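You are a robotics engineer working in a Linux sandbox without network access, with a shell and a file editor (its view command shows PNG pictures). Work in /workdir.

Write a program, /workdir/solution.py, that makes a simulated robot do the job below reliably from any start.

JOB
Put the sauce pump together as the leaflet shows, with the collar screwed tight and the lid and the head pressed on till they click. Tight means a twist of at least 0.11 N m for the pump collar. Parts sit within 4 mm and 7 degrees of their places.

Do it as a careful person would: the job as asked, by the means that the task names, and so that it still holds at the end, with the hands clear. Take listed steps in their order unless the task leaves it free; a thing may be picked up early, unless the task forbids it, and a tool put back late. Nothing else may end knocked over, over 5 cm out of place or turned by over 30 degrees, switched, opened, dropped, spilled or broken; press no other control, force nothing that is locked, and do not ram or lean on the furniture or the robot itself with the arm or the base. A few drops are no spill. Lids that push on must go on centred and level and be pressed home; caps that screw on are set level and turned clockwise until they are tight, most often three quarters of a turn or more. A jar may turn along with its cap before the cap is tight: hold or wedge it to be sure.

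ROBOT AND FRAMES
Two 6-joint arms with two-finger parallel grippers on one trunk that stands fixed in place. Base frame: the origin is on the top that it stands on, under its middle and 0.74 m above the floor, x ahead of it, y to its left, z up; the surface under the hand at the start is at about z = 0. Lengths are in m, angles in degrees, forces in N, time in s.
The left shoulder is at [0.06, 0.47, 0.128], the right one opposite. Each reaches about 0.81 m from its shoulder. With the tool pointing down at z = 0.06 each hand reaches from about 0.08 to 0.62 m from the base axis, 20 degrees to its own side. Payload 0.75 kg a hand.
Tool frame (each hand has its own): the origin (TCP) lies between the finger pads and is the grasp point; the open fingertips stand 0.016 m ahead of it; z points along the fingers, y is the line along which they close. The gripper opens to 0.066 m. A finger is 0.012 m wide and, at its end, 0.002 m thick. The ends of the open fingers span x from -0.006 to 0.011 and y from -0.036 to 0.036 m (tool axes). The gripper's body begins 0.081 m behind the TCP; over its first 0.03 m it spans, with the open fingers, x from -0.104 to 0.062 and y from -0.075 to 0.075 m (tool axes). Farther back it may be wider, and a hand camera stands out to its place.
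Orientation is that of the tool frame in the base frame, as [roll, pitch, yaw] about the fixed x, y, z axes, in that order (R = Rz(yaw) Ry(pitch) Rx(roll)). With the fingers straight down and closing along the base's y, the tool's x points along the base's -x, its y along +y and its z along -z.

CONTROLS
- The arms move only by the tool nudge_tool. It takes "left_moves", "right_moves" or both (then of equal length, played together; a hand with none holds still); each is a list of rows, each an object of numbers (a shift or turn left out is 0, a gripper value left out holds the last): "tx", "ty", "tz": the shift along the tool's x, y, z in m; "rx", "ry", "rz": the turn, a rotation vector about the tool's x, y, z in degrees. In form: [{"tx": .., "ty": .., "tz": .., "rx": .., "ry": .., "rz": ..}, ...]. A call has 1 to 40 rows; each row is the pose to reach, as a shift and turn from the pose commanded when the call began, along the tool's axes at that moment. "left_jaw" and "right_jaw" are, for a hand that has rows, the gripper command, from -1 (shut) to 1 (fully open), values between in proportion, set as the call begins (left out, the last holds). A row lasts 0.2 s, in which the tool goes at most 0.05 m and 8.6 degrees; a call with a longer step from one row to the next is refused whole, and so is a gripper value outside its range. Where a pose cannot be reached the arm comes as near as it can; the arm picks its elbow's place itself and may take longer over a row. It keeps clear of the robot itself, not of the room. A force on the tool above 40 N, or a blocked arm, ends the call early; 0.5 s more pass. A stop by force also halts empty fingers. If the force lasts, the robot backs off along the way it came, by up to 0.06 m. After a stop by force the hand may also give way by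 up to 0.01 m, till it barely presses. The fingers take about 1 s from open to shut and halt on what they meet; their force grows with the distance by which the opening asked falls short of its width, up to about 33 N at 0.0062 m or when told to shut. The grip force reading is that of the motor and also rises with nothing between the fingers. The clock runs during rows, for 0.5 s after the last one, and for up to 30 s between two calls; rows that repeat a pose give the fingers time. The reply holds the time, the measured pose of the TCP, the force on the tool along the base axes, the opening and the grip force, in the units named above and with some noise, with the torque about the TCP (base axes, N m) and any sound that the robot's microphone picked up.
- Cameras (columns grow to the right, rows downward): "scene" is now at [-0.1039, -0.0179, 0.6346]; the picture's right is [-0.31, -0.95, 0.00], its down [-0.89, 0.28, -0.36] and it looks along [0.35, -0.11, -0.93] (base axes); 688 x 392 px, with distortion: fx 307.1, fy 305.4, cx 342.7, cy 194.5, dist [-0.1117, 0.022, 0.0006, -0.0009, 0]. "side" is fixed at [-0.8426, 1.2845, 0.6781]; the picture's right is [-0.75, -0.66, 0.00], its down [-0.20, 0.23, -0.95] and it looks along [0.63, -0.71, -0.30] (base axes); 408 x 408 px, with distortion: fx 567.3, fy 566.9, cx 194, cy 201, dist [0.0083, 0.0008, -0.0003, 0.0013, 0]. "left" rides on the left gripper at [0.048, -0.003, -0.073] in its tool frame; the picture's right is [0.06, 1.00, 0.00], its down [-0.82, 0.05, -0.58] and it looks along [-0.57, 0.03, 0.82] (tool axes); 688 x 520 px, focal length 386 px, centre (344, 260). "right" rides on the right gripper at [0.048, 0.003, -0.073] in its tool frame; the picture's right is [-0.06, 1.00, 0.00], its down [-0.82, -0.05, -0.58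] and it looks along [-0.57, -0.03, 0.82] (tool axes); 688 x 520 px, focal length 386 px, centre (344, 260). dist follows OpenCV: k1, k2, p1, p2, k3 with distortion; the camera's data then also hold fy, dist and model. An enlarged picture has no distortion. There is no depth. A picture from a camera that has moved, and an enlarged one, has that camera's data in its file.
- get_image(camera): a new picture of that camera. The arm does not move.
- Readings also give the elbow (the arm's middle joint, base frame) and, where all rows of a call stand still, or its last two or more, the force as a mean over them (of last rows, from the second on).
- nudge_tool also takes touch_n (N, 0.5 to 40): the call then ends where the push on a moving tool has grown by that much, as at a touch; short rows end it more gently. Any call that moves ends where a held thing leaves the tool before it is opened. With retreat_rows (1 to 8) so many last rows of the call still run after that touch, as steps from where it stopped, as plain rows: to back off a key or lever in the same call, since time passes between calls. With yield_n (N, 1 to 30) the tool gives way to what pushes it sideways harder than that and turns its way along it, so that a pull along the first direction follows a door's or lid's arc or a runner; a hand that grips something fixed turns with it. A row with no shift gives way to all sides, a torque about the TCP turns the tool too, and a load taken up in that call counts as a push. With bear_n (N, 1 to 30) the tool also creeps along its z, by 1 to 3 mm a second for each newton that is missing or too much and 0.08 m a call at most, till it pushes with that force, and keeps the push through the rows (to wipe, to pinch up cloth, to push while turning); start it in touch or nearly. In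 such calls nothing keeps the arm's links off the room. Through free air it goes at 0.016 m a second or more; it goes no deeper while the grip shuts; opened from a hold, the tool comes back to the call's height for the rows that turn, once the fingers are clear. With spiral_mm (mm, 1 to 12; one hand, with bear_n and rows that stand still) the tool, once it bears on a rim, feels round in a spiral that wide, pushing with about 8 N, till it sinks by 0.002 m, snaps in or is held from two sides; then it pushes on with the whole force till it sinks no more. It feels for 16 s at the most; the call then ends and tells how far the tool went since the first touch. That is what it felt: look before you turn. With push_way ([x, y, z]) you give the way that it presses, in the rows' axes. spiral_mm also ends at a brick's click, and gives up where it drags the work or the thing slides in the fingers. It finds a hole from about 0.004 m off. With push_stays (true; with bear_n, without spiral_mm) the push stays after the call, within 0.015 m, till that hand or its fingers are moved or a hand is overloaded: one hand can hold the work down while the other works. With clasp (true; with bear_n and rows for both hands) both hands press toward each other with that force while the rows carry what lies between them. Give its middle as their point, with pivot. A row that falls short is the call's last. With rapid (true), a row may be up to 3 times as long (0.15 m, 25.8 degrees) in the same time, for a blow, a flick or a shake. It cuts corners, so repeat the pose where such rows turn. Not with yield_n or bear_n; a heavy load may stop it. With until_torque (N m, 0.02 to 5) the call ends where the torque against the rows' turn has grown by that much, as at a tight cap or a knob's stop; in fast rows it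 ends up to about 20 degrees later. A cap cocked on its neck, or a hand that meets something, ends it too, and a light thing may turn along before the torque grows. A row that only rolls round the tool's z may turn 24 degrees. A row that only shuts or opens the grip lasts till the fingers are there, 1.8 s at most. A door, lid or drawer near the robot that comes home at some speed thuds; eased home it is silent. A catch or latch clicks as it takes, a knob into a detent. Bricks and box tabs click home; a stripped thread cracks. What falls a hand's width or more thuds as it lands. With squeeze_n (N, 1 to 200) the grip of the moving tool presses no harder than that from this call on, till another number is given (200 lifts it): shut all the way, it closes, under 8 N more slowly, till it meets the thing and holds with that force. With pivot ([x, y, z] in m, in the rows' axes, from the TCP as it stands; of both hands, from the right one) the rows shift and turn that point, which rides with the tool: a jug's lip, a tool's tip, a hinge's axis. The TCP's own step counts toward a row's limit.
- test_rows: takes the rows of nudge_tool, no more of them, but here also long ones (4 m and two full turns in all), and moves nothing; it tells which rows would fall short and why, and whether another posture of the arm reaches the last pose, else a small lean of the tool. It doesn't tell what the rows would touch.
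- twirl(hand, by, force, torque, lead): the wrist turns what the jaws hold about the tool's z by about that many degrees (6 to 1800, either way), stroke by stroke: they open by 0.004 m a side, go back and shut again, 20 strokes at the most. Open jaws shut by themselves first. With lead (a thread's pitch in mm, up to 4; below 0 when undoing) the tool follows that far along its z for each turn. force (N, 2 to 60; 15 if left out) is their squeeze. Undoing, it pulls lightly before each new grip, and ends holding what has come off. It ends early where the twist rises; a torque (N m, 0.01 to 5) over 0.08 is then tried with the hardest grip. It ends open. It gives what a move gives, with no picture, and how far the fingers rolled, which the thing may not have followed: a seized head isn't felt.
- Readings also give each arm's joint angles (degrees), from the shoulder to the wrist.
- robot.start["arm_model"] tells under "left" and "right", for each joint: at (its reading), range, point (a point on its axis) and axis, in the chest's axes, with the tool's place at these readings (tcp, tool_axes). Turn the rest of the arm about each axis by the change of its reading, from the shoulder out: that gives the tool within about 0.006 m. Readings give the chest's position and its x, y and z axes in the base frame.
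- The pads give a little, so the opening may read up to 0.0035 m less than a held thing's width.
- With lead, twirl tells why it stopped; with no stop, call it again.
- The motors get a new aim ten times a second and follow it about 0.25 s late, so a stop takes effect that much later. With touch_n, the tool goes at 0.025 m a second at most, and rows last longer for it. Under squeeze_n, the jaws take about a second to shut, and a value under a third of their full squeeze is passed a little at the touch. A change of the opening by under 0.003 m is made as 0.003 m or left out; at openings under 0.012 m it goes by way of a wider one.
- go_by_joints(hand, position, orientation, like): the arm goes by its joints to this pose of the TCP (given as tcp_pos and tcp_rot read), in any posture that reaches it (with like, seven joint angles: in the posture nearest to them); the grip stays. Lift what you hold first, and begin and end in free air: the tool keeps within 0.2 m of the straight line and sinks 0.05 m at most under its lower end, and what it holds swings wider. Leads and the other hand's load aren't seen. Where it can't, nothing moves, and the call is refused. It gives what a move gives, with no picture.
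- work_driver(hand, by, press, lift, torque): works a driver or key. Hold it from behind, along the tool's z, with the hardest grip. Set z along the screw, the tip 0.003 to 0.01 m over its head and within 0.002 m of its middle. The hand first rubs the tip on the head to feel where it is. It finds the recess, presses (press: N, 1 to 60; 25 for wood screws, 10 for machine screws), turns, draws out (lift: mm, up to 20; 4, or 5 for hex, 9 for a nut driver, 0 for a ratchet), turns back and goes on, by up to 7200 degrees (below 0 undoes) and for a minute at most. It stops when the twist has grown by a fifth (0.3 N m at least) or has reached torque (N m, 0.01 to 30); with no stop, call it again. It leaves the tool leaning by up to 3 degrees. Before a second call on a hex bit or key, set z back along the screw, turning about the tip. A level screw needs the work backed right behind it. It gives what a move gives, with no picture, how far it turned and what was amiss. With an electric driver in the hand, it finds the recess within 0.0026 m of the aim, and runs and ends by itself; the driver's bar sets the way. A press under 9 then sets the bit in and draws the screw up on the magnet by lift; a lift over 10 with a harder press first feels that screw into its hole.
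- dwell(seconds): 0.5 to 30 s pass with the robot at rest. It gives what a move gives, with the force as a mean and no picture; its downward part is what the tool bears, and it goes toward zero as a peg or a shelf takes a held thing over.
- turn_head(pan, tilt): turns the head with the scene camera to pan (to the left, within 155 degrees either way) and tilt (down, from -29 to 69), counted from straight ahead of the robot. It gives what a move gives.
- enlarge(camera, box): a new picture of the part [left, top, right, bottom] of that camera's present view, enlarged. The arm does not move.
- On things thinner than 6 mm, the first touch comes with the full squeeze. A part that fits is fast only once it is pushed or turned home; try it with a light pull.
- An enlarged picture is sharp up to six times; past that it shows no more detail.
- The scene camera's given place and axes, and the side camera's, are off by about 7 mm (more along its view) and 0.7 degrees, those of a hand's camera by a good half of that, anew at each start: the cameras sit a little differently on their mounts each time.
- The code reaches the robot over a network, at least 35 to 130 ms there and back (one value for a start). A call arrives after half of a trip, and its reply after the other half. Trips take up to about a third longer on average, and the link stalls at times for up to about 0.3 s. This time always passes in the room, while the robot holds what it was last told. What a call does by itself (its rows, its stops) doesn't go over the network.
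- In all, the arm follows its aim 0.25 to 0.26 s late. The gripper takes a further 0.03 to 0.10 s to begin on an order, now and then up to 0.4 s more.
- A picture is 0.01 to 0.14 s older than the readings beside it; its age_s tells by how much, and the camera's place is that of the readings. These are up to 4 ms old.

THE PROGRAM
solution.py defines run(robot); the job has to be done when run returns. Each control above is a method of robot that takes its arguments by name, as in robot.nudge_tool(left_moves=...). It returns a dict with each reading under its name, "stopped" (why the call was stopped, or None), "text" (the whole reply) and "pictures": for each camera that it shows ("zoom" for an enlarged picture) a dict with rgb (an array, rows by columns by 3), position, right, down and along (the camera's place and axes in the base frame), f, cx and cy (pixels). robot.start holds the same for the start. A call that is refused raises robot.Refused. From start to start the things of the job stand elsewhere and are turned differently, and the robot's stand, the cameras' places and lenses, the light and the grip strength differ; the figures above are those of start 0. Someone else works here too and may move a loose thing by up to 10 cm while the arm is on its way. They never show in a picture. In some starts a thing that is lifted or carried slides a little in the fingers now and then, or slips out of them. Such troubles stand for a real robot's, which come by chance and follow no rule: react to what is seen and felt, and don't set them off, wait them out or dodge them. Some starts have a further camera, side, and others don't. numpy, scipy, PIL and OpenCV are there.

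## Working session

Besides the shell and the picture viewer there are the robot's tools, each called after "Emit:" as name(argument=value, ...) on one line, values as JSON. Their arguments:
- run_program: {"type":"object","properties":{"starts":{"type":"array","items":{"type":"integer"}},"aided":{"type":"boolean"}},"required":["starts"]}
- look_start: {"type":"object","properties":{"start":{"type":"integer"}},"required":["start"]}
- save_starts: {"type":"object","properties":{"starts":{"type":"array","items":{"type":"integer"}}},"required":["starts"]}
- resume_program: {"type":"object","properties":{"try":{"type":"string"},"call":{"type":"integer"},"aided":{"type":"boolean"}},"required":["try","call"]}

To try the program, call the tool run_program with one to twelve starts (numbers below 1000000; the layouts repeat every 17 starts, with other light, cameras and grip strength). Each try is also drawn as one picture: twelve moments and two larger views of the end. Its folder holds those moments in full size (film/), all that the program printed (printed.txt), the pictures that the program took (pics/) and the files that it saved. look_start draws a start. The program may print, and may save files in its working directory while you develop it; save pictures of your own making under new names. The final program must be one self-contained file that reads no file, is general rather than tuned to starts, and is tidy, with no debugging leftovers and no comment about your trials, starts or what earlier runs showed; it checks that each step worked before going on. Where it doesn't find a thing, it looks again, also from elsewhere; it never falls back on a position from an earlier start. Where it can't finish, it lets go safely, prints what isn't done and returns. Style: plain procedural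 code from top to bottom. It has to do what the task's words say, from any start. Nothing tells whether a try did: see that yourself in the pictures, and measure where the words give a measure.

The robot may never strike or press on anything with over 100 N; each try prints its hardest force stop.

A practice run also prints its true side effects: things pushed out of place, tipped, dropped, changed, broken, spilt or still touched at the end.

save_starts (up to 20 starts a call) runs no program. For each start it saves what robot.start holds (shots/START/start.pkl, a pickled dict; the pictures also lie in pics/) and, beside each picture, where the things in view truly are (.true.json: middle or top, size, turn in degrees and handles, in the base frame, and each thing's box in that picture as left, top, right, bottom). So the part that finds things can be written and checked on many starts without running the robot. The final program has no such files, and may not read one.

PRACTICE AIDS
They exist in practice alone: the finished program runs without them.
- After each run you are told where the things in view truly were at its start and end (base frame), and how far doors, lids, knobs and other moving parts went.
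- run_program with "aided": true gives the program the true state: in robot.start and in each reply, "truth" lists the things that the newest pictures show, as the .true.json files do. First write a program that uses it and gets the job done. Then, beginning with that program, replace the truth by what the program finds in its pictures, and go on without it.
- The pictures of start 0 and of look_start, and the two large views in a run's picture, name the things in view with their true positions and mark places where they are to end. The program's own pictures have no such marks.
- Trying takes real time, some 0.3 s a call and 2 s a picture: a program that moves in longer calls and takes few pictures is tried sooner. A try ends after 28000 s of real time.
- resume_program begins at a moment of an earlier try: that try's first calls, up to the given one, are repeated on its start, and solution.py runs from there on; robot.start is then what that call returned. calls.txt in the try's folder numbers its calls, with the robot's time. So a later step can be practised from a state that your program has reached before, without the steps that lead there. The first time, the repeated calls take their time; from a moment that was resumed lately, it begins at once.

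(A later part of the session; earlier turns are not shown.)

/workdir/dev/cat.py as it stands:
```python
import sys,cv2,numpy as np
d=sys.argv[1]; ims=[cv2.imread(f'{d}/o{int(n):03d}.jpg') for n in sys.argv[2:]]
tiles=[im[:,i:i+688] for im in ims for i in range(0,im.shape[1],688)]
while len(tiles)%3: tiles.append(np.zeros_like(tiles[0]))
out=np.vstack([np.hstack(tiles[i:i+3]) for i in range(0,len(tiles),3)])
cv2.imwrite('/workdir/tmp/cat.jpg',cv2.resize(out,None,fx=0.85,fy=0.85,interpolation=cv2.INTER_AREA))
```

```bash
cd /workdir && cat src/50_motion.py src/55_paths.py; cat dev/dbg.py; cat tmp/lab.py; cat build.py
```

```text
# ---------------------------------------------------------------- moving the arms

SAG = np.array([0, -0.65, -0.55, 0, -0.1, 0]) * DEG  # the lead of the command that bears the arm's weight
PLAY = np.array([0.25, 0.48, 0.22, 0.04, 0.02, 0.04]) * DEG  # the further lead that overcomes a joint's friction
STIFFNESS = np.array([60.0, 265, 227, 15, 37, 10])  # N m per radian
SCATTER = 0.13 * DEG  # of a joint that is moved
BEARING = 12  # N: an upward force that the joints' friction does not account for
SLACK = 6 * DEG  # by which a joint may pass the range that is planned with

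# The errors of an arm's readings: lasting ones of the joints, the shoulder's place, and ones that change with posture.
LASTING = np.r_[np.array([0.8, 1, 1, 2, 3, 3.5]) * DEG, np.full(3, 8 * MM)]
PASSING = np.array([0.25, 0.25, 0.3, 0.6, 0.6, 0.6]) * DEG
CLICKED = set()  # the parts that were held while a click was heard


def update_arm(hand):
    arm = ARMS[hand]
    arm['q'] = arm['read'] + arm['errors'][:6] + arm['errors'][9:]
    put(hand, forward(hand, arm['q']))


def note(reply):
    """Takes over the readings of a reply. What is known of an arm's passing errors fades as it moves."""
    for hand, arm in ARMS.items():
        axes = Rotation.from_euler('xyz', reply[hand + '_tcp_rot'], degrees=True).as_matrix()
        read = inverse(hand, pose(reply[hand + '_tcp_pos'] + arm['errors'][6:9], axes))
        moved = read - arm.get('read', read)
        kept = np.r_[np.ones(9), np.full(6, np.exp(-norm(moved * [1, 1, 1, 0.5, 0.5, 0.03]) / 0.8))]
        arm['doubt'] = arm['doubt'] * np.outer(kept, kept) + np.diag(np.r_[LASTING, PASSING] ** 2 * (1 - kept ** 2))
        arm.update(read=read, errors=arm['errors'] * kept, lead=arm['lead'] - moved, width=reply[hand + '_width'])
        update_arm(hand)
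    if any(word in reply['text'] for word in ('snap', 'click')):
        CLICKED.update(name for hand in SIDE for name in family(hand))
    return reply


def error_effect(hand):
    J = jacobian(hand, ARMS[hand]['q'])
    return np.c_[J, np.eye(6, 3), J]


def hand_doubt(hand):
    """How far the hand may be from where it is believed to be, as (mm, degrees)."""
    H = error_effect(hand)
    spread = np.sqrt(np.diag(H @ ARMS[hand]['doubt'] @ H.T))
    return np.hypot(spread[:3] / MM, 0.8), np.hypot(spread[3:] / DEG, 0.25)


def learn(hand):
    """Accounts for the pose in which a hand was seen by the errors of its readings."""
    arm, H = ARMS[hand], error_effect(hand)
    doubt = arm['doubt'] + np.diag(np.r_[0 * LASTING, 0.5 * PASSING] ** 2)
    gain = doubt @ H.T @ inv(H @ doubt @ H.T + 1e-10 * np.eye(6))
    arm['errors'] = arm['errors'] + gain @ twist_between(forward(hand, arm['q']), world(hand))
    arm['doubt'] = doubt - gain @ H @ doubt
    update_arm(hand)


def along_path(hand, path, pace):
    """Joints along a path, one set for each row, easing in and out."""
    path = np.array(path)
    q = np.vstack([np.linspace(a, b, 20, endpoint=False) for a, b in zip(path, path[1:])] + [path[-1]])
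    T = forward(hand, q)
    turn = Rotation.from_matrix(np.swapaxes(T[:-1, :3, :3], 1, 2) @ T[1:, :3, :3]).magnitude()
    rows = np.max([norm(np.diff(T[:, :3, 3], axis=0), axis=1) / pace, turn / (170 * DEG * pace),
                   np.abs(np.diff(q, axis=0)).max(1) / (230 * DEG * pace)], 0)
    done = np.r_[0, np.cumsum(rows + 1e-9)]
    count = int(done[-1]) + 4
    speed = np.minimum(np.minimum(np.arange(1, count + 1), np.arange(count, 0, -1)), 3)
    return np.array([np.interp(np.r_[0, np.cumsum(speed)] / speed.sum() * done[-1], done, column) for column in q.T]).T


def send(robot, hand, commands, **options):
    """Plays commanded joints as rows. A stop is a setback, unless it was asked for."""
    arm = ARMS[hand]
    commands = np.vstack([arm['q'] + arm['lead'], commands]) - arm['q'] + arm['read']
    poses = forward(hand, commands)
    for first in range(0, len(poses) - 1, 40):
        steps = inv(poses[first]) @ poses[first + 1:first + 41]
        rows = np.c_[steps[:, :3, 3], Rotation.from_matrix(steps[:, :3, :3]).as_rotvec(degrees=True)]
        rows = [dict(zip(('tx', 'ty', 'tz', 'rx', 'ry', 'rz'), row)) for row in rows.tolist()]
        reply = note(robot.nudge_tool(**{hand + '_moves': rows}, **options))
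        arm['lead'] = commands[first + len(rows)] - arm['read']
        if 'out of reach' in reply['text']:
            arm.update(lead=SAG, push=0 * SAG)
            raise Setback(f'the {hand} arm fell short of its aim')
        if reply['stopped']:
            arm.update(lead=0 * SAG, push=0 * SAG)
            if 'until_torque' not in options:
                raise Setback(f"the {hand} arm was stopped: {reply['stopped']}")
            break
    return reply


def drive(robot, hand, path, pace=0.033, push=0.0, free=True):
    """Moves along a path of joints, leading each by its friction and by a downward push in newtons.

    A joint that is not to move is commanded to the middle of its play, where friction holds it. A move through
    free air ends with a known lead, which keeps the reckoning of the command from drifting.
    """
    arm = ARMS[hand]
    if joint_margin(path[-1]) < min(-SLACK, joint_margin(arm['q']) - DEG):
        raise Setback(f'the {hand} arm cannot reach its aim')
    q = along_path(hand, [arm['q'], *path], pace)
    way = np.sign(np.diff(q, axis=0).round(7))
    lead = SAG + np.where(way == 0, np.clip(arm['lead'] - arm['push'] - SAG, -0.3 * PLAY, 0.3 * PLAY), PLAY * way)
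    bend = np.linspace(arm['push'], -push * jacobian(hand, q[-1])[2] / STIFFNESS, len(q))[1:]
    arm['push'] = bend[-1]
    reply = send(robot, hand, q[1:] + lead + bend)
    if free:
        moved = np.abs(arm['q'] - q[0]) / DEG
        trust = np.r_[moved[:3] > 0.12, np.where(moved[3:] > 3, 1, 0.35)]
        arm['lead'] = arm['lead'] + trust * (SAG + PLAY * np.where(way[-1] == 0, np.sign(arm['q'] - q[0]), way[-1]) - arm['lead'])
        arm['lead'][:3] = np.clip(arm['lead'], SAG - PLAY, SAG + PLAY)[:3]
    return reply


def straight(hand, tool):
    """Joints along the straight line from where the hand is to a pose, as far as the arm can follow it."""
    twist = twist_between(world(hand), tool)
    shares = np.linspace(0, 1, 2 + int(norm(twist[:3]) / 0.01))[1:]
    q = inverse(hand, np.array([shifted(world(hand), share * twist) for share in shares]))
    sound = (joint_margin(q) > -SLACK) & (np.abs(np.diff(np.vstack([ARMS[hand]['q'], q]), axis=0)).max(1) < 0.6)
    return [ARMS[hand]['q'], *q[np.logical_and.accumulate(sound)]]


def miss(hand, tool, point):
    """The twist from the hand to a pose, taken at a point that rides with the tool."""
    return twist_between(world(hand) @ pose(point), tool @ pose(point))


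def trim(hand, tool, point, weights):
    """The joints after a short move, and the miss to expect; big joints rest if their scatter would outweigh their help."""
    q, error = ARMS[hand]['q'], weights @ miss(hand, tool, point)
    J = jacobian(hand, q)
    J[:3] += np.cross(J[3:].T, world(hand)[:3, :3] @ point).T
    options = []
    for big in np.ndindex(2, 2, 2):
        A = weights @ J * np.r_[big, 1, 1, 1]
        step = np.linalg.lstsq(A, error, rcond=None)[0]
        options.append((q + step, np.hypot(norm(A @ step - error), 1.5 * SCATTER * norm(A[:, :3]))))
    return min(options, key=lambda option: option[1])


def tolerances(along, across, lengthwise, turn):
    """Weights for a miss from how much of it is tolerable across and along a direction (mm), and in degrees."""
    weights = np.eye(6) / (turn * DEG)
    weights[:3, :3] = (np.eye(3) - np.outer(along, along)) / (across * MM) + np.outer(along, along) / (lengthwise * MM)
    return weights


def settle(robot, hand, tool, point, weights):
    """Moves straight to a pose and trims till a point that rides with the tool is in place, or the hand bears on something."""
    error = miss(hand, tool, point)
    if norm(error[:3]) > 0.008 or norm(error[3:]) > 2 * DEG:
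        drive(robot, hand, straight(hand, tool), 0.012)
    for _ in range(8):
        q, expected = trim(hand, tool, point, weights)
        if norm(weights @ miss(hand, tool, point)) < np.hypot(expected, 0.9):
            break
        if drive(robot, hand, [q], 0.006)[hand + '_ft_force'][2] > BEARING and miss(hand, tool, point)[2] < 0:
            break


def roll(robot, hand, degrees, step, **options):
    """Turns the last joint alone, clockwise as the hand sees it, by so many degrees a row."""
    angles = np.linspace(0, degrees * DEG, 2 + int(abs(degrees) / step))[1:, None]
    return send(robot, hand, ARMS[hand]['q'] + ARMS[hand]['lead'] + angles * np.eye(6)[5], **options)


def set_jaws(robot, hand, width, **options):
    command = ARMS[hand]['q'] + ARMS[hand]['lead']
    return send(robot, hand, [command] * 2, **{hand + '_jaw': float(min(2 * width / FULL_WIDTH - 1, 1))}, **options)


# ---------------------------------------------------------------- keeping clear

SPARE = np.r_[np.zeros(FINGER_COUNT), np.full(len(PALM), 4 * MM), np.full(10, 12 * MM)]


def parked(hand):
    return np.array([-25 * SIDE[hand], -22, 100, 0, 100, 0]) * DEG


def clearance(hand, q, width, skip=()):
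    """For each set of joints, the least gap between the arm, with what it holds, and all else."""
    centres, radii = arm_spheres(hand, q, width)
    radii = radii + SPARE
    for name in set(family(hand)) - set(skip):
        load = apply(forward(hand, q) @ inv(world(hand)) @ world(name), SKIN[name])
        centres, radii = np.concatenate([centres, load], 1), np.r_[radii, np.zeros(len(SKIN[name]))]
    P, radii = centres.reshape(-1, 3), np.tile(radii, len(q))
    distance = np.min([WALL - np.abs(P[:, 1]), back_wall() - P[:, 0], floor_distance(P) + 1.5 * MM], 0)
    for name in present([*skip, *family(hand)]):
        near = np.nonzero(norm(P - apply(world(name), MIDDLE[name]), axis=1) < SIZE[name] + radii + 0.03)[0]
        distance[near] = np.minimum(distance[near], thing_distance(name, apply(inv(world(name)), P[near])))
    if OTHER[hand] not in skip:
        others, sizes = arm_now(OTHER[hand])
        near = np.nonzero(box_distance(np.array([others.min(0), others.max(0)]), P) < radii + 0.08)[0]
        distance[near] = np.minimum(distance[near], (cdist(P[near], others) - sizes - SPARE).min(1))
    return (distance - radii).reshape(len(q), -1).min(1).clip(None, 0.03)


def find_path(hand, goal):
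    """A path of joints that keeps a margin, which may narrow toward its ends. Edges are checked only when needed."""
    width, ends = ARMS[hand]['width'], np.array([ARMS[hand]['q'], goal])
    tools, gaps = forward(hand, ends), clearance(hand, ends, width)

    def clear(q):
        away = cdist(forward(hand, q)[:, :3, 3], tools[:, :3, 3])
        return clearance(hand, q, width) >= (gaps - 0.002 + 0.2 * (away - 0.01).clip(0)).min(1).clip(None, 0.02)

    near = np.repeat(tools, 60, 0)
    near[:, :3, 3] += RNG.uniform(0, 0.15, (120, 1)) * UP - RNG.uniform(0, 0.08, (120, 1)) * near[:, :3, 2]
    mixed = RNG.dirichlet(np.full(3, 0.5), 300) @ [*ends, parked(hand)] + RNG.normal(size=(300, 6)) * 15 * DEG
    nodes = np.vstack([inverse(hand, near), mixed, parked(hand)])
    nodes = nodes[joint_margin(nodes) > 0]
    nodes = np.vstack([ends, nodes[clear(nodes)]])
    lengths = cdist(*[nodes * [1, 1, 0.8, 0.3, 0.4, 0.2]] * 2) + 0.05
    checked, tolls = set(), np.zeros(len(nodes))
    for _ in range(400):
        total, before = dijkstra(lengths + tolls + tolls[:, None], indices=1, return_predecessors=True)
        if np.isinf(total[0]):
            break
        route = [0]
        while route[-1] != 1:
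            route.append(before[route[-1]])
        for a, b in set(zip(route, route[1:])) - checked:
            if not clear(np.linspace(nodes[a], nodes[b], 3 + int(lengths[a, b] / 0.025))).all():
                lengths[a, b] = lengths[b, a] = np.inf
                tolls[[a, b]] += 0.06 * (np.array([a, b]) > 1)
                break
            checked.add((a, b))
        else:
            return nodes[route[1:]]
    return None


def travel(robot, hand, goal):
    if np.abs(goal - ARMS[hand]['q']).max() < 1.5 * DEG:
        return
    for _ in range(4):
        path = find_path(hand, goal)
        if path is not None:
            drive(robot, hand, path)
            return
    raise Setback(f'there is no clear way for the {hand} arm')


def strain(hand, tools):
    """How awkward each run of poses (second last axis) is for the arm: infinite if it cannot make it. With the joints."""
    q = inverse(hand, tools)
    margin = joint_margin(q).min(-1)
    able = (margin > 2 * DEG) & (np.ptp(q, axis=-2).max(-1) < 50 * DEG)
    cost = 0.06 / (np.abs(margin) + 0.03) + 0.12 * np.abs(q[..., 0, 3]) + 0.04 * np.abs(q[..., 0, 5])
    return np.where(able, cost, np.inf), q


def crowding(hand, q, widths, skip=()):
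    """How tight each run of joints is for the arm: infinite if it touches something."""
    gap = np.zeros(len(q))
    for width in np.unique(widths):
        same = np.broadcast_to(widths == width, len(q))
        gap[same] = clearance(hand, q[same].reshape(-1, 6), width, skip).reshape(same.sum(), -1).min(1)
    return np.where(gap > 1.5 * MM, 2.5 * MM / (np.abs(gap) + 1e-6), np.inf)


import pickle,time,sys,os,copy,traceback,functools
np.set_printoptions(precision=1,suppress=True,linewidth=200)
_LOG=open('log.txt','w'); _T0=time.time(); _S=dict(clock=0,n=0,calls=0,truth={},depth=0,pics=[])
_NAME={'sauce pot':'pot','pot lid':'lid','pump barrel':'barrel','valve ball':'ball','pump spring':'spring','pump plunger':'plunger','pump collar':'collar','pump head':'head'}
def _log(*a): print('%4.0f/%4.0f c%d'%(_S['clock'],time.time()-_T0,_S['calls']),' '*_S['depth'],*a,file=_LOG,flush=True)
def _short(v):
    if isinstance(v,(str,bool,int,np.integer)) or v is None: return str(v)
    if isinstance(v,float): return '%.3f'%v
    if isinstance(v,(tuple,list)) and len(v)<4: return '('+','.join(_short(x) for x in v)+')'
    return '_'
_SAVE='fetch insert screw_collar hand_over install'.split()
def _trace(n):
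    f=globals().get(n)
    if f is None: return
    def g(*a,**k):
        if n in _SAVE: pickle.dump((FRAMES,ARMS,LENSES,CLICKED),open('s%04d.pkl'%_S['calls'],'wb'))
        _log(n,*[s for s in map(_short,a) if s!='_']); _S['depth']+=1; t=time.process_time()
        try: r=f(*a,**k)
        except Setback as e:
            raise
        finally: _S['depth']-=1
        if r is not None and _short(r)!='_': _log(' ->',n,_short(r),'cpu %.1f'%(time.process_time()-t))
        return r
    globals()[n]=g
for _n in 'survey fetch insert close_on press hand_over plan_handover hunt screw_collar read_label recover is_seated set_down install sink line_up clear_away lift'.split(): _trace(_n)
def _overlay(v,names,q):
    im=(255*(v['rgb'][:,:,::-1]/255.)**0.75).astype(np.uint8).copy()
    for n in names:
        for p in outline(v,n,9)[1]: cv2.circle(im,tuple(int(a) for a in p*8),8,(0,255,0),-1,cv2.LINE_AA,3)
    cv2.putText(im,v['camera']+' '+q,(4,14),0,0.5,(0,255,255)); out=np.zeros((520,688,3),np.uint8); out[:im.shape[0],:im.shape[1]]=im[:520,:688]; return out
_observe=observe
def observe(views,name,doubt=(0,0),others=()):
    before={k:world(k) for k in FRAMES}; _S['n']+=1; t=time.process_time()
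    pickle.dump((dict(FRAMES),copy.deepcopy(ARMS),[(v['camera'],v['f'],v['centre'],cv2.imencode('.jpg',v['rgb'],[1,93])[1]) for v in views],name,(doubt,others)),open('o%03d.pkl'%_S['n'],'wb')); pickle.dump(_S['truth'],open('t%03d.pkl'%_S['n'],'wb'))
    Q=_observe(views,name,doubt,others); q=Q[name]; t=time.process_time()-t
    mv=lambda k:(lambda w:'%s %s %.1f'%(k,w[:3]*1000,norm(w[3:])/DEG))(twist_between(before[k]@pose(MIDDLE.get(k,0*UP)),world(k)@pose(MIDDLE.get(k,0*UP))))
    tr=_S['truth'].get(name); err='' if not tr or name=='head' else 'err %s'%((apply(world(name),MIDDLE[name])-tr['centre']-(name!='pot')*(apply(world('pot'),MIDDLE['pot'])-_S['truth']['pot']['centre']))*1000)
    _log('obs',_S['n'],name,np.round(q*100).astype(int),'pot',np.round(Q.get('pot',0*q)*100).astype(int),'|',' | '.join(mv(k) for k in dict.fromkeys((name,'left','right','pot')) if k in before and norm(before[k]-world(k))>1e-5),err)
    cv2.imwrite('o%03d.jpg'%_S['n'],np.hstack([_overlay(v,present(FIXED),'%d %s %.2f'%(_S['n'],name,x)) for v,x in zip(views,q)]),[1,80])
    return Q
_best_fit=best_fit
def best_fit(view,name,*a):
    r=_best_fit(view,name,*a); _S['score']=r; return r
_find=find
def find(view,name):
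    r=_find(view,name); tr=_S['truth'].get(name)
    _log('find',name,r,'%.2f'%_S['score'],*([apply(world(name),MIDDLE[name])*1000,'lean %.0f'%(lean(world(name))/DEG)] if r else []),*(['true',tr['centre'],tr['tilt']] if tr else []))
    if not r or view['camera']!='scene camera': _S['n']+=1; pickle.dump((dict(FRAMES),copy.deepcopy(ARMS),[(view['camera'],view['f'],view['centre'],cv2.imencode('.jpg',view['rgb'],[1,93])[1])],name,None),open('o%03d.pkl'%_S['n'],'wb')); _log('  saved',_S['n'])
    return r
_label=label_direction
def label_direction(views):
    r=_label(views); _S['n']+=1; pickle.dump((dict(FRAMES),copy.deepcopy(ARMS),[(v['camera'],v['f'],v['centre'],cv2.imencode('.jpg',v['rgb'],[1,93])[1]) for v in views],'label',None),open('o%03d.pkl'%_S['n'],'wb'))
    _log('LABEL',_S['n'],'%.0f'%(r/DEG),'true',_S['truth'].get('pot',{'yaw':np.nan})['yaw']-90); return r
_roll=roll
def roll(robot,hand,degrees,step,**o):
    r=_roll(robot,hand,degrees,step,**o); t=_S['truth']
    if degrees>0: _log('roll %.1f q6 %.1f'%(degrees,ARMS[hand]['q'][5]/DEG),'M',r[hand+'_moment'],*(['collar',t['collar']['centre'][2],t['collar']['yaw'],'lid',t['lid']['yaw'],'pot',t['pot']['yaw']] if t else []))
    return r
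_settle=settle
def settle(robot,hand,tool,point,weights):
    c=_S['calls']; e=miss(hand,tool,point); _settle(robot,hand,tool,point,weights); f=miss(hand,tool,point)
    _log('settle',hand,e[:3]*1000,'%.1f'%(norm(e[3:])/DEG),'->',f[:3]*1000,'%.1f'%(norm(f[3:])/DEG),'in',_S['calls']-c)
_drive=drive
def drive(robot,hand,path,pace=0.033,push=0.0,free=True):
    a=world(hand); _S['path']=path; r=_drive(robot,hand,path,pace,push,free); g=forward(hand,path[-1])
    if push or pace>0.03 and free: _log('drive',hand,'n%d'%len(path),'push %.0f'%push,'want',(g-a)[:3,3]*1000,'short',(g-world(hand))[:3,3]*1000,'F',r[hand+'_ft_force'],'w %.1f'%(r[hand+'_width']*1000),*(['q',np.degrees(path[-1]).round()] if free else ['z',[_S['truth'].get(n,{'centre':[0]*3})['centre'][2] for n in family(hand)]]))
    return r
_is_seated=is_seated
def is_seated(robot,name):
    r=_is_seated(robot,name)
    if name in FRAMES: o=twist_between(seat(name,FITS[name][3]*MM),world(name)); _log('SEAT',name,r,o[:3]*1000,o[3:]/DEG)
    return r
_print=print
def print(*a,**k):
    if 'file' in k: return _print(*a,**k)
    if str(a[0]).startswith('Setback'): _S['setbacks']=_S.get('setbacks',0)+1; _log('##',str(a[0])[:150])
    else: _print(*a)
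class _Robot:
    def __init__(s,r): s.r=r; s.start=r.start; s.Refused=r.Refused
    def __getattr__(s,n):
        def call(**k):
            r=getattr(s.r,n)(**k); _S['calls']+=1; _S['clock']=r.get('clock',_S['clock'])
            for t in r.get('truth',()):
                if t['name'] in _NAME:
                    m=_NAME[t['name']]; o=_S['truth'].get(m); _S['truth'][m]=t
                    if m not in ('ball','spring','collar') and not (m in FRAMES and holder(m)) and (o is None or norm(np.subtract(o['centre'],t['centre']))>0.0015 or abs(o['tilt']-t['tilt'])>1.5 or abs(o['yaw']-t['yaw'])>3) and _S['calls']>20: _log('   truth',m,t['centre'],'yaw',t['yaw'],'tilt',t['tilt'])
            extra=[l for l in r.get('text','').split('\n') if n not in('enlarge','get_image') and l and not l.startswith(('clock','left_','right_','chest','head pan','stops so far','left joints','right joints'))]
            if extra or r.get('stopped'): _log('   TEXT',n,extra,r.get('stopped'))
            if any(x.endswith('_jaw') for x in k): _log('jaws',{x:round(v,2) for x,v in k.items() if not x.endswith('moves')},r['left_width'],r['right_width'])
            return r
        return call
_run=run
def run(robot):
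    try: globals().get('experiment',_run)(_Robot(robot))
    except Exception: _log(traceback.format_exc()); print(traceback.format_exc()[-200:])
    _log('FINAL',*['%s %s y%s t%s;'%(k,t['centre'],t['yaw'],t['tilt']) for k,t in _S['truth'].items()]); _log('END'); print('real %.0f s, setbacks %d'%(time.time()-_T0,_S.get('setbacks',0)))
import sys; sys.path.insert(0,'/workdir/dev')
from tools import *
import pickle,glob,re
def load(f):
    F,A,V,n,d=pickle.load(open(f,'rb')); FRAMES.clear(); put('coil',pose()); FRAMES.update(F); ARMS.update(A)
    return [make_view(cv2.imdecode(j,1),f_,c+0.5,cam) for cam,f_,c,j in V],n,d
if __name__=='__main__':
  ims=[]
  for run,yaw in (('016_start1',126),('016_start5',33),('016_start13',-94)):
    row=[]
    for o in (1,2):
        V,n,d=load(f'/workdir/runs/{run}/o{o:03d}.pkl'); observe(V,n,d); v=V[0]
        az,z=np.meshgrid((np.arange(360)-180+yaw-90)*DEG,np.arange(118,16,-1.0)*MM)
        P=np.stack([0.048*np.cos(az),0.048*np.sin(az),z],-1).reshape(-1,3)+world('pot')[:3,3]
        px=project(v,P).reshape(*az.shape,2).astype(np.float32); im=cv2.remap(v['rgb'],px,None,cv2.INTER_LINEAR)
        eye=world(v['camera'])[:3,3]; face=(np.stack([np.cos(az),np.sin(az),0*az],-1).reshape(-1,3)*unit(eye-P)).sum(1).reshape(az.shape)>0.1
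        im[~face]=0; im[:8,180]=(0,255,0); row.append(cv2.resize(im[:,:,::-1],None,fx=2,fy=2))
    ims.append(np.hstack(row))
  cv2.imwrite('/workdir/tmp/a.png',np.vstack(ims))
import glob,sys
s=''.join(open(f).read() for f in sorted(glob.glob('/workdir/src/[0-9]*.py'))).rstrip()+'\n'
open('/workdir/dev/sol.py','w').write(s)
for a in sys.argv[1:]:
    if a!='final': s+='\n\n'+open(f'/workdir/dev/{a}.py').read()
if len(sys.argv)>1: open('/workdir/solution.py','w').write(s)
```

```bash
cd /workdir && grep -n "install head" -A200 runs/021_start3/log.txt | grep -v "settle\|TEXT" | cut -c1-190 | tail -70; ls runs/021_start3 | tail -30 | tr '\n' ' '
```

```text
341- 771/1495 c473    close_on left head 79
342- 774/1496 c474     jaws {'left_jaw': 0.61} 0.0533 0.0659
345- 779/1501 c478     obs 74 head [68 77] pot [0 0] | head [0. 0. 0.] 0.2 | left [ 0.6  0.9 -0.7] 0.2 
347- 784/1505 c481     jaws {'left_jaw': -1.0, 'squeeze_n': 200} 0.0363 0.0659
348- 784/1505 c481    lift head
350- 786/1509 c483    obs 75 head [78] pot [0] | head [-0.3  0.   0.1] 0.2 
351- 786/1509 c483   insert head
352- 786/1509 c483    hand_over head
353- 786/1509 c483     plan_handover left head 0.036
354- 786/1511 c483      -> plan_handover (2762,_) cpu 0.8
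355- 795/1518 c484     drive left n2 push 0 want [  66.3 -169.7   53.7] short [ 2.6 -0.1 -3.2] F [0.2, -1.4, 3.5] w 36.3 q [-90.  15. 138. 101.  81. -77.]
356- 799/1521 c485     drive right n1 push 0 want [ -7.7 452.3 -94.7] short [-1.7  2.7 11.9] F [-6.6, -12.4, -3.3] w 65.9 q [ 60.  27.  66.  32.  58. 100.]
357- 799/1529 c487     obs 76 head [45 20] pot [71 60] | head [-5.1  3.7  1.2] 23.9 | left [ 0.1 -1.5  1.3] 0.9 | right [-0.6 -0.2  0.1] 0.6 | pot [-0.3 -0.5  0. ] 0.0 
358- 799/1529 c487  ## Setback: the head is not where it was
359- 799/1529 c487  recover
360- 804/1533 c488   lift head
361: 804/1533 c488  install head
362- 804/1533 c488   survey
363- 809/1537 c489    drive right n1 push 0 want [   6.8 -449.1  104.4] short [ 1.4  0.1 -4.8] F [4.6, 3.7, 4.3] w 65.9 q [ 25. -22. 100.   0. 100.   0.]
364- 815/1543 c490    drive left n1 push 0 want [ 28.4 215.8 167.7] short [ 1.8  2.2 -2.1] F [-0.3, -1.0, -4.2] w 36.3 q [-25. -22. 100.   0. 100.   0.]
365- 815/1554 c499   read_label
366- 821/1559 c501    drive left n1 push 0 want [  -6.5 -326.6 -101.1] short [-0.4 -1.4  6.4] F [-6.7, 10.3, -3.4] w 36.3 q [-52.  21.  74. -31.  84.  45.]
367- 821/1561 c502    obs 77 pot [61] pot [61] | pot [0.2 0.4 0. ] 0.0 | left [-1.1 -0.7  0.4] 0.3 err [ 7.3 -3.5 -0. ]
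368- 826/1566 c503    drive left n1 push 0 want [  9.1 328.  104.9] short [-0.5  0.7 -3.3] F [5.9, -2.9, 4.3] w 36.3 q [-25. -22. 100.   0. 100.   0.]
369- 830/1569 c504    drive right n1 push 0 want [ -19.1  253.2 -106.6] short [0.  4.3 9.8] F [-6.7, -7.6, -2.1] w 65.9 q [ 46.   8.  93.  31.  81. -53.]
370- 830/1571 c505    obs 78 pot [65] pot [65] | pot [-0.2  0.   0. ] 0.0 | right [0.2 0.5 0. ] 0.5 err [ 7.2 -3.4 -0. ]
371- 835/1575 c506    drive right n1 push 0 want [  21.8 -248.1  112.9] short [-1.9 -1.8 -2.2] F [5.6, 3.1, 4.5] w 65.9 q [ 25. -22. 100.   0. 100.   0.]
372- 835/1575 c506    LABEL 79 210 true -149.0
373- 835/1575 c506   insert head
374- 835/1575 c506    hand_over head
375- 835/1575 c506     plan_handover left head 0.036
376- 835/1576 c506      -> plan_handover (1089,_) cpu 1.7
377- 843/1582 c507     drive left n1 push 0 want [  41.7 -278.2 -158.6] short [-2.9 -2.4  5.4] F [2.2, 1.1, 3.5] w 36.3 q [ -33.   20.  123. -109.   71.  132.]
378- 847/1586 c508     drive right n1 push 0 want [  70.8  368.  -114.6] short [ 2.2  4.6 12.5] F [-8.7, -7.6, 0.4] w 65.9 q [ 41.  30.  76.  63.  71. -29.]
379- 847/1590 c510     obs 80 head [61 45] pot [62  0] | head [-0.4  3.5 -1.1] 6.7 | left [-0.2  0.6  1.8] 0.6 | right [0.2 1.7 1.8] 0.6 | pot [ 0.3 -0.6  0. ] 0.0 
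380- 850/1592 c511     drive right n1 push 0 want [-17.9  34.6 -18.3] short [-2.1 -1.4 -3.8] F [2.5, 2.0, 4.7] w 65.9 q [ 44.  31.  82.  74.  63. -41.]
381- 850/1598 c513     obs 81 head [63 53] pot [62  0] | head [-0.1 -0.2  0.1] 0.4 | left [-0.1 -0.3  0.1] 0.1 | right [ 0.7  0.5 -0.7] 0.3 | pot [-0.5 -0.4  0. ] 0.0 
382- 850/1599 c513     close_on right head 1089
383- 853/1601 c514      jaws {'right_jaw': 0.61} 0.0363 0.0525
386- 857/1609 c519      obs 82 head [52 64 53] pot [ 0 64  0] | head [0.6 0.4 0.8] 0.5 | left [0.5 0.1 0.9] 0.4 | right [0.8 1.  0.3] 0.5 | pot [ 0.2 -0.6  0. ] 0.0 
388- 870/1619 c526      jaws {'right_jaw': -1.0, 'squeeze_n': 200} 0.0363 0.0363
389- 872/1620 c527     jaws {'left_jaw': 0.37} 0.0451 0.0363
390- 880/1626 c529     drive left n2 push 0 want [-46.6 233.5 160.2] short [5.6 1.2 1.2] F [0.8, 0.8, -4.3] w 45.5 q [-25. -22. 100.   0. 100.   0.]
391- 880/1627 c530     obs 83 head [51] pot [0] | head [ 0.5  0.3 -0.1] 0.9 | right [ 0.1  0.2 -0.2] 0.1 
392- 887/1634 c531    drive right n2 push 0 want [-106.7 -114.5  150.2] short [ 1.2 -0.5  3.7] F [-1.0, -2.1, -6.4] w 36.3 q [ 58.  24.  51.  31. 110.  84.]
393- 891/1639 c532    drive left n1 push 0 want [ -51.4 -291.7   48.1] short [-2.2 -1.5  7.1] F [-4.2, 7.2, -5.0] w 45.5 q [-57.  -5.  82. -23.  73.  40.]
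394- 891/1639 c532    line_up head (right,scene,left)
395- 891/1647 c535     obs 84 head [59 49 60] pot [90 70 76] | head [-1.  -0.9  0.4] 0.8 | left [-1.5 -1.5  0.6] 0.4 | right [-0.7 -0.9 -0.6] 1.1 | pot [0.7 0.6 0. ] 0.0 
397- 898/1660 c540     obs 85 head [60 50 61] pot [95 72 75] | head [ 0.4 -0.3 -0.2] 0.2 | left [ 0.1  0.2 -0. ] 0.1 | right [ 0.4 -0.2 -0.2] 0.1 | pot [ 0.3 -0.2  0. ] 0.0 
399- 904/1673 c545     obs 86 head [59 50 60] pot [95 74 78] | head [0.3 0.2 0.3] 0.2 | left [-0.  -0.1 -0.2] 0.1 | right [0.3 0.1 0.3] 0.1 | pot [ 0.2 -0.   0. ] 0.0 
400- 904/1673 c545    sink head 0.007
401- 910/1679 c546    press head
402- 911/1681 c547     drive right n1 push 6 want [-0. -0.  0.] short [-1.1  0.8  3.2] F [3.9, 10.2, 11.6] w 36.3 z [0.233]
403- 913/1684 c548     drive right n1 push 8 want [-1.1  0.8  0. ] short [-1.3  2.   0.2] F [2.7, 11.1, 13.1] w 36.3 z [0.233]
404- 914/1686 c549     drive right n1 push 11 want [-1.3  2.   0. ] short [-0.6  2.2  1.7] F [-4.0, -1.6, 12.5] w 36.3 z [0.231]
406- 916/1689 c550     drive right n1 push 14 want [-0.6  2.2  0. ] short [-1.   1.5  3.9] F [-0.7, 4.9, 17.9] w 36.3 z [0.227]
407- 917/1691 c551        truth plunger [0.204, -0.041, 0.178] yaw 61.0 tilt 2
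408- 918/1693 c552       truth plunger [0.202, -0.04, 0.176] yaw 61.0 tilt 0
409- 918/1693 c552       truth head [0.178, -0.042, 0.227] yaw -85.0 tilt 2
410- 918/1693 c552    jaws {'right_jaw': 0.37} 0.0455 0.0451
411- 921/1694 c553   is_seated head
412- 926/1697 c554    drive right n1 push 0 want [-26.3 -64.6  22.6] short [ 1.2  2.6 -5. ] F [3.7, 6.6, 4.6] w 45.1 q [ 55. -15. 100.  29.  66.  -9.]
413- 926/1702 c557    obs 87 head [58 63 57] pot [73 69 61] | head [-1.2  1.6  0.3] 3.9 | left [ 0.1 -0.1 -0. ] 0.0 | right [ 2.2 -0.3  0.4] 0.4 
414- 926/1702 c557    -> is_seated True cpu 3.4
415- 926/1702 c557   SEAT head True [-0.1  0.3  0.8] [-1.1 -2.1 -3. ]
416- 926/1702 c557  clear_away
417- 933/1706 c558   drive left n1 push 0 want [ 56.7 296.3 -43.3] short [-1.6  1.5 -2.4] F [4.7, -3.7, 4.4] w 45.5 q [-25. -22. 100.   0. 100.   0.]
418- 936/1707 c559   drive right n1 push 0 want [  74.3 -250.5  -19.8] short [ 0.4 -2.   1. ] F [2.4, 2.5, 0.4] w 45.1 q [ 25. -22. 100.   0. 100.   0.]
419- 936/1707 c559  FINAL pot [0.202, -0.04, 0.059] y-59.0 t0; barrel [0.203, -0.04, 0.094] y-107.0 t0; ball [0.203, -0.041, 0.041] y49.0 t6; spring [0.202, -0.039, 0.089] y70.0 t0; plunger 
420- 936/1707 c559  END
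t056.pkl t057.pkl t058.pkl t059.pkl t060.pkl t061.pkl t062.pkl t063.pkl t064.pkl t065.pkl t066.pkl t067.pkl t068.pkl t069.pkl t070.pkl t071.pkl t073.pkl t074.pkl t075.pkl t076.pkl t077.pkl t078.pkl t080.pkl t081.pkl t082.pkl t083.pkl t084.pkl t085.pkl t086.pkl t087.pkl 
```

```bash
cd /workdir && python3 dev/cat.py runs/021_start3 76 80 84 87
```

```text
(no output)
```

View /workdir/tmp/cat.jpg

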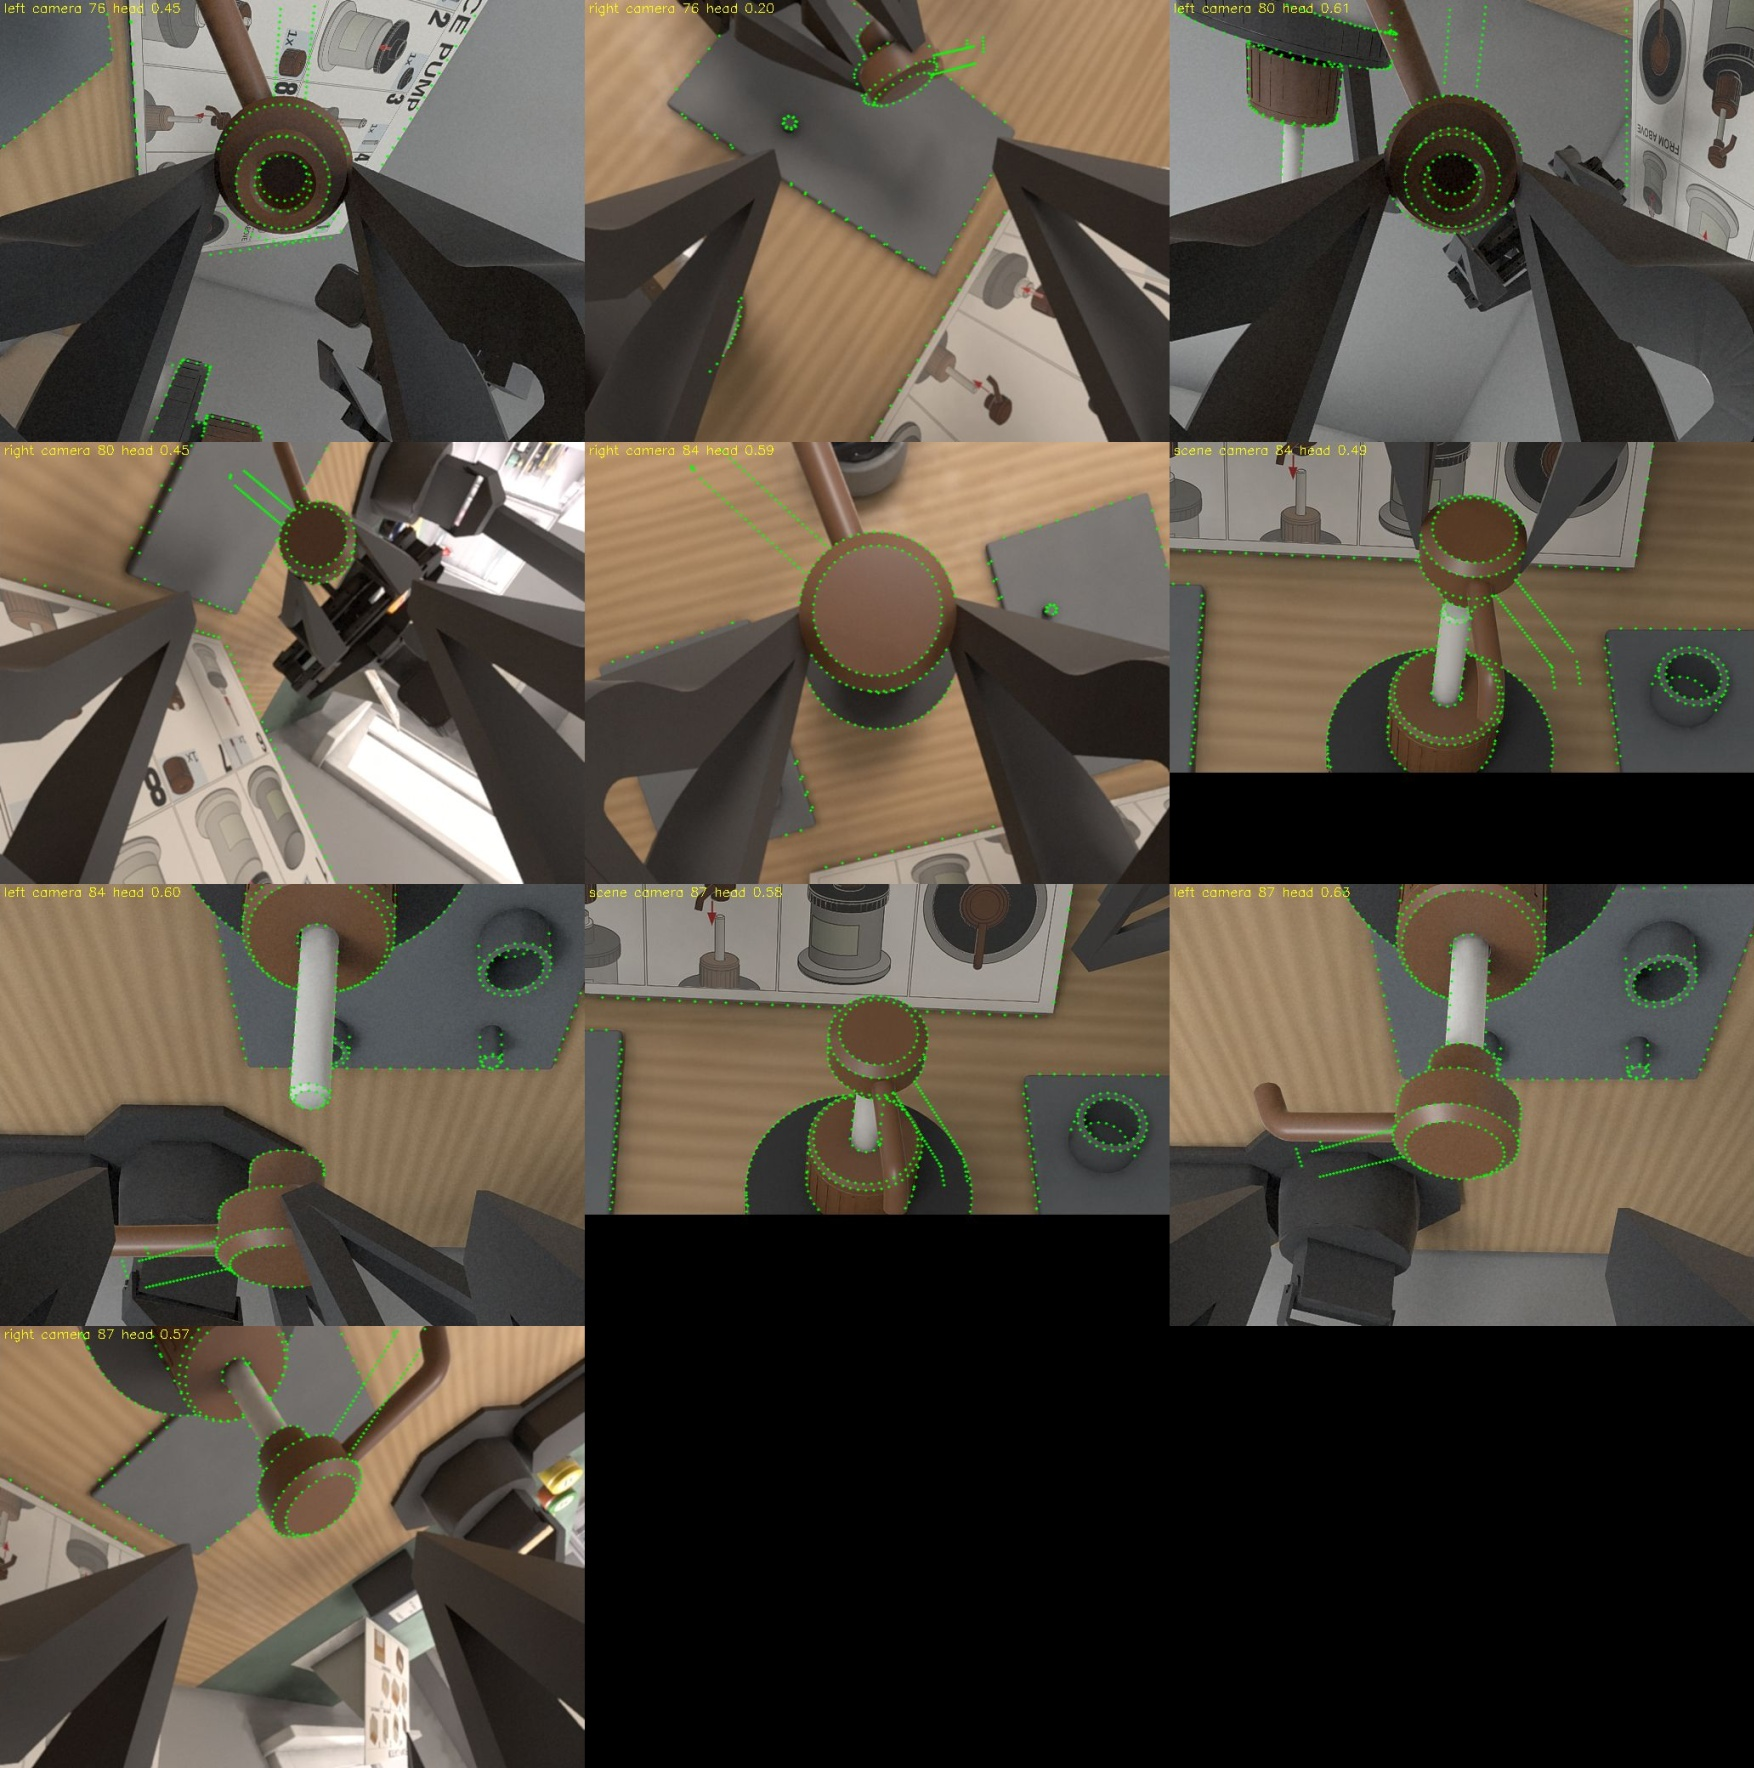

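```bash
cd /workdir && cp -r src src_v21 && ls dev && cat dev/ed.py dev/tools.py | head -60; for f in dev/*.py; do grep -l "def experiment" $f; done; grep -h "roll" runs/021_start*/log.txt | awk '{print $5,$6,$7,$8,$9,$10,$11,$12,$13,$14,$15,$16,$17,$18}' | head -30
```

```text
ba.py
base0.py
cat.py
data.py
dbg.py
ed.py
err.py
err2.py
fing.py
fric.py
lg
sol.py
spr.py
stat.py
t1.py
t2.py
t3.py
t4.py
t5.py
t6.py
t7.py
t8.py
t9.py
tools.py
vis0.py
x1.py
x2.py
x3.py
x4.py
def sub(p,*pairs):
    p='/workdir/'+p; s=open(p).read()
    for a,b in zip(pairs[::2],pairs[1::2]):
        assert s.count(a)==1,(p,a,s.count(a))
        s=s.replace(a,b)
    open(p,'w').write(s)
def between(p,a,b,new):
    p='/workdir/'+p; s=open(p).read(); i=s.index(a); j=s.index(b,i) if b else len(s)
    open(p,'w').write(s[:i]+new+s[j:])
import sys; sys.path[:0]=['/workdir/dev','/workdir/tmp']
import sol as S; from sol import *; from data import *; from mont import mont
np.set_printoptions(precision=2,suppress=True,linewidth=170)
NAME={'sauce pot':'pot','pot lid':'lid','pump barrel':'barrel','valve ball':'ball','pump spring':'spring','pump plunger':'plunger','pump collar':'collar','pump head':'head','sauce pump works board':'works board','sauce pump cap board':'cap board','sauce pump leaflet':'leaflet'}
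def cam_pose(p): return pose(p['position'],Rotation.from_matrix(np.c_[p['right'],p['down'],p['along']]).as_matrix())
def overlay(v,names,scale=1,gain=1):
    im=cv2.resize((255*(v['rgb'][:,:,::-1]/255.)**gain).astype(np.uint8),None,fx=scale,fy=scale,interpolation=cv2.INTER_CUBIC)
    for n in names:
        for p in outline(v,n,8)[1]: cv2.circle(im,tuple(int(a) for a in ((p+0.5)*scale-0.5)*8),8,(0,255,0),-1,cv2.LINE_AA,3)
    return im
def stitch(T):
    f=900; W,H=1500,1200; M=np.zeros((H,W,3),np.uint8)
    for p in T:
        k=f/p['f']; A=np.array([[k,0,750-k*p['cx']+(k-1)/2],[0,k,560-k*p['cy']+(k-1)/2]])
        cv2.warpAffine(p['rgb'],A,(W,H),M,borderMode=cv2.BORDER_TRANSPARENT)
    return make_view(M,f,(750,560),'scene camera')
def read_pose(r,h): return pose(r[h+'_tcp_pos'],Rotation.from_euler('xyz',r[h+'_tcp_rot'],degrees=True).as_matrix())
def fixed():
    put('pole',pose((0,0,0),spin(1,-11*DEG)))
    for h in SIDE: put(h+' base',pose((0.06,0.47*SIDE[h],0)))
def plot(series,W=420,H=300,lines=False,title=''):
    im=np.full((H,W,3),255,np.uint8); X=np.concatenate([s[0] for s in series]); Y=np.concatenate([s[1] for s in series])
    x0,x1,y0,y1=np.nanmin(X),np.nanmax(X)+1e-9,np.nanmin(Y),np.nanmax(Y)+1e-9
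    px=lambda x,y:(int(40+(x-x0)/(x1-x0)*(W-50)),int(H-20-(y-y0)/(y1-y0)*(H-40)))
    cv2.line(im,px(x0,0),px(x1,0),(200,200,200)); cv2.line(im,px(0,y0),px(0,y1),(200,200,200))
    for (x,y),c in zip(series,[(200,0,0),(0,0,220),(0,150,0),(0,140,220),(160,0,160),(0,0,0)]*4):
        P=[px(a,b) for a,b in zip(x,y) if np.isfinite(a+b)]
        for p in P: cv2.circle(im,p,2,c,-1)
        if lines: cv2.polylines(im,[np.array(P)],False,c)
    for t,p in (('%.2f'%y1,(0,22)),('%.2f'%y0,(0,H-20)),('%.2f'%x0,(40,H-4)),('%.2f'%x1,(W-50,H-4)),(title,(W//2-40,12))): cv2.putText(im,t,p,0,0.4,(0,0,0))
    return im
def sheet(ims,cols,out='/workdir/tmp/a.png'):
    ims=list(ims)+[np.zeros_like(ims[0])]*(-len(ims)%cols)
    cv2.imwrite(out,np.vstack([np.hstack(ims[i:i+cols]) for i in range(0,len(ims),cols)]))
def arms0():
    for hand in SIDE: ARMS[hand]=dict(errors=np.zeros(15),doubt=np.diag(np.r_[LASTING,PASSING]**2),lead=SAG.copy())
dev/x4.py
q6 47.3 M [0.37, 0.17, 0.13] collar 0.154 170.0 lid -14.0 pot -116.0 
q6 47.2 M [0.47, 0.04, 0.11] collar 0.153 71.0 lid -14.0 pot -116.0 
q6 47.2 M [0.19, -0.28, 0.14] collar 0.152 -26.0 lid -14.0 pot -116.0 
q6 47.3 M [-0.31, -0.06, 0.11] collar 0.151 -123.0 lid -14.0 pot -116.0 
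q6 47.4 M [0.1, -0.29, 0.15] collar 0.15 139.0 lid -14.0 pot -116.0 
q6 47.9 M [-0.22, 0.02, 0.1] collar 0.149 40.0 lid -14.0 pot -116.0 
q6 47.1 M [-0.41, -0.3, 0.16] collar 0.149 -57.0 lid -14.0 pot -116.0 
q6 -13.5 M [0.05, 0.2, -0.09] collar 0.148 -90.0 lid -14.0 pot -116.0 
q6 -13.6 M [0.07, 0.03, 0.02] collar 0.148 -90.0 lid -14.0 pot -116.0 
q6 -13.0 M [0.01, 0.02, 0.13] collar 0.148 -91.0 lid -14.0 pot -116.0 
q6 -12.3 M [0.12, -0.06, 0.15] collar 0.148 -92.0 lid -14.0 pot -116.0 
q6 -11.8 M [0.1, -0.06, 0.14] collar 0.148 -92.0 lid -14.0 pot -116.0 
q6 -11.3 M [0.14, -0.1, 0.3] collar 0.148 -92.0 lid -14.0 pot -116.0 
q6 -10.6 M [0.12, -0.11, 0.31] collar 0.148 -93.0 lid -15.0 pot -116.0 
q6 -9.6 M [0.1, -0.09, 0.36] collar 0.148 -93.0 lid -15.0 pot -116.0 
q6 51.4 M [0.51, 0.26, 0.18] collar 0.154 87.0 lid -53.0 pot 170.0 
q6 51.7 M [0.23, 0.31, 0.18] collar 0.153 -10.0 lid -53.0 pot 170.0 
q6 52.1 M [0.29, 0.05, 0.2] collar 0.152 -108.0 lid -53.0 pot 170.0 
q6 51.7 M [0.29, 0.03, 0.16] collar 0.151 154.0 lid -54.0 pot 170.0 
q6 51.8 M [0.25, 0.07, 0.18] collar 0.15 56.0 lid -54.0 pot 170.0 
q6 51.7 M [0.03, 0.11, 0.15] collar 0.149 -41.0 lid -54.0 pot 170.0 
q6 52.1 M [0.23, 0.08, 0.18] collar 0.149 -138.0 lid -54.0 pot 170.0 
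q6 51.9 M [0.42, -0.03, 0.2] collar 0.148 123.0 lid -54.0 pot 170.0 
q6 -37.2 M [-0.08, -0.1, -0.28] collar 0.148 116.0 lid -54.0 pot 170.0 
q6 -37.3 M [-0.1, -0.13, -0.09] collar 0.148 116.0 lid -54.0 pot 170.0 
q6 -37.1 M [-0.13, -0.01, 0.38] collar 0.148 116.0 lid -54.0 pot 170.0 
q6 50.9 M [-0.35, -0.15, 0.16] collar 0.154 -4.0 lid -22.0 pot -16.0 
q6 51.3 M [-0.52, -0.17, 0.17] collar 0.153 -103.0 lid -22.0 pot -16.0 
q6 51.5 M [-0.5, -0.21, 0.16] collar 0.152 159.0 lid -22.0 pot -16.0 
q6 51.7 M [-0.36, -0.15, 0.17] collar 0.151 63.0 lid -22.0 pot -16.0 
```

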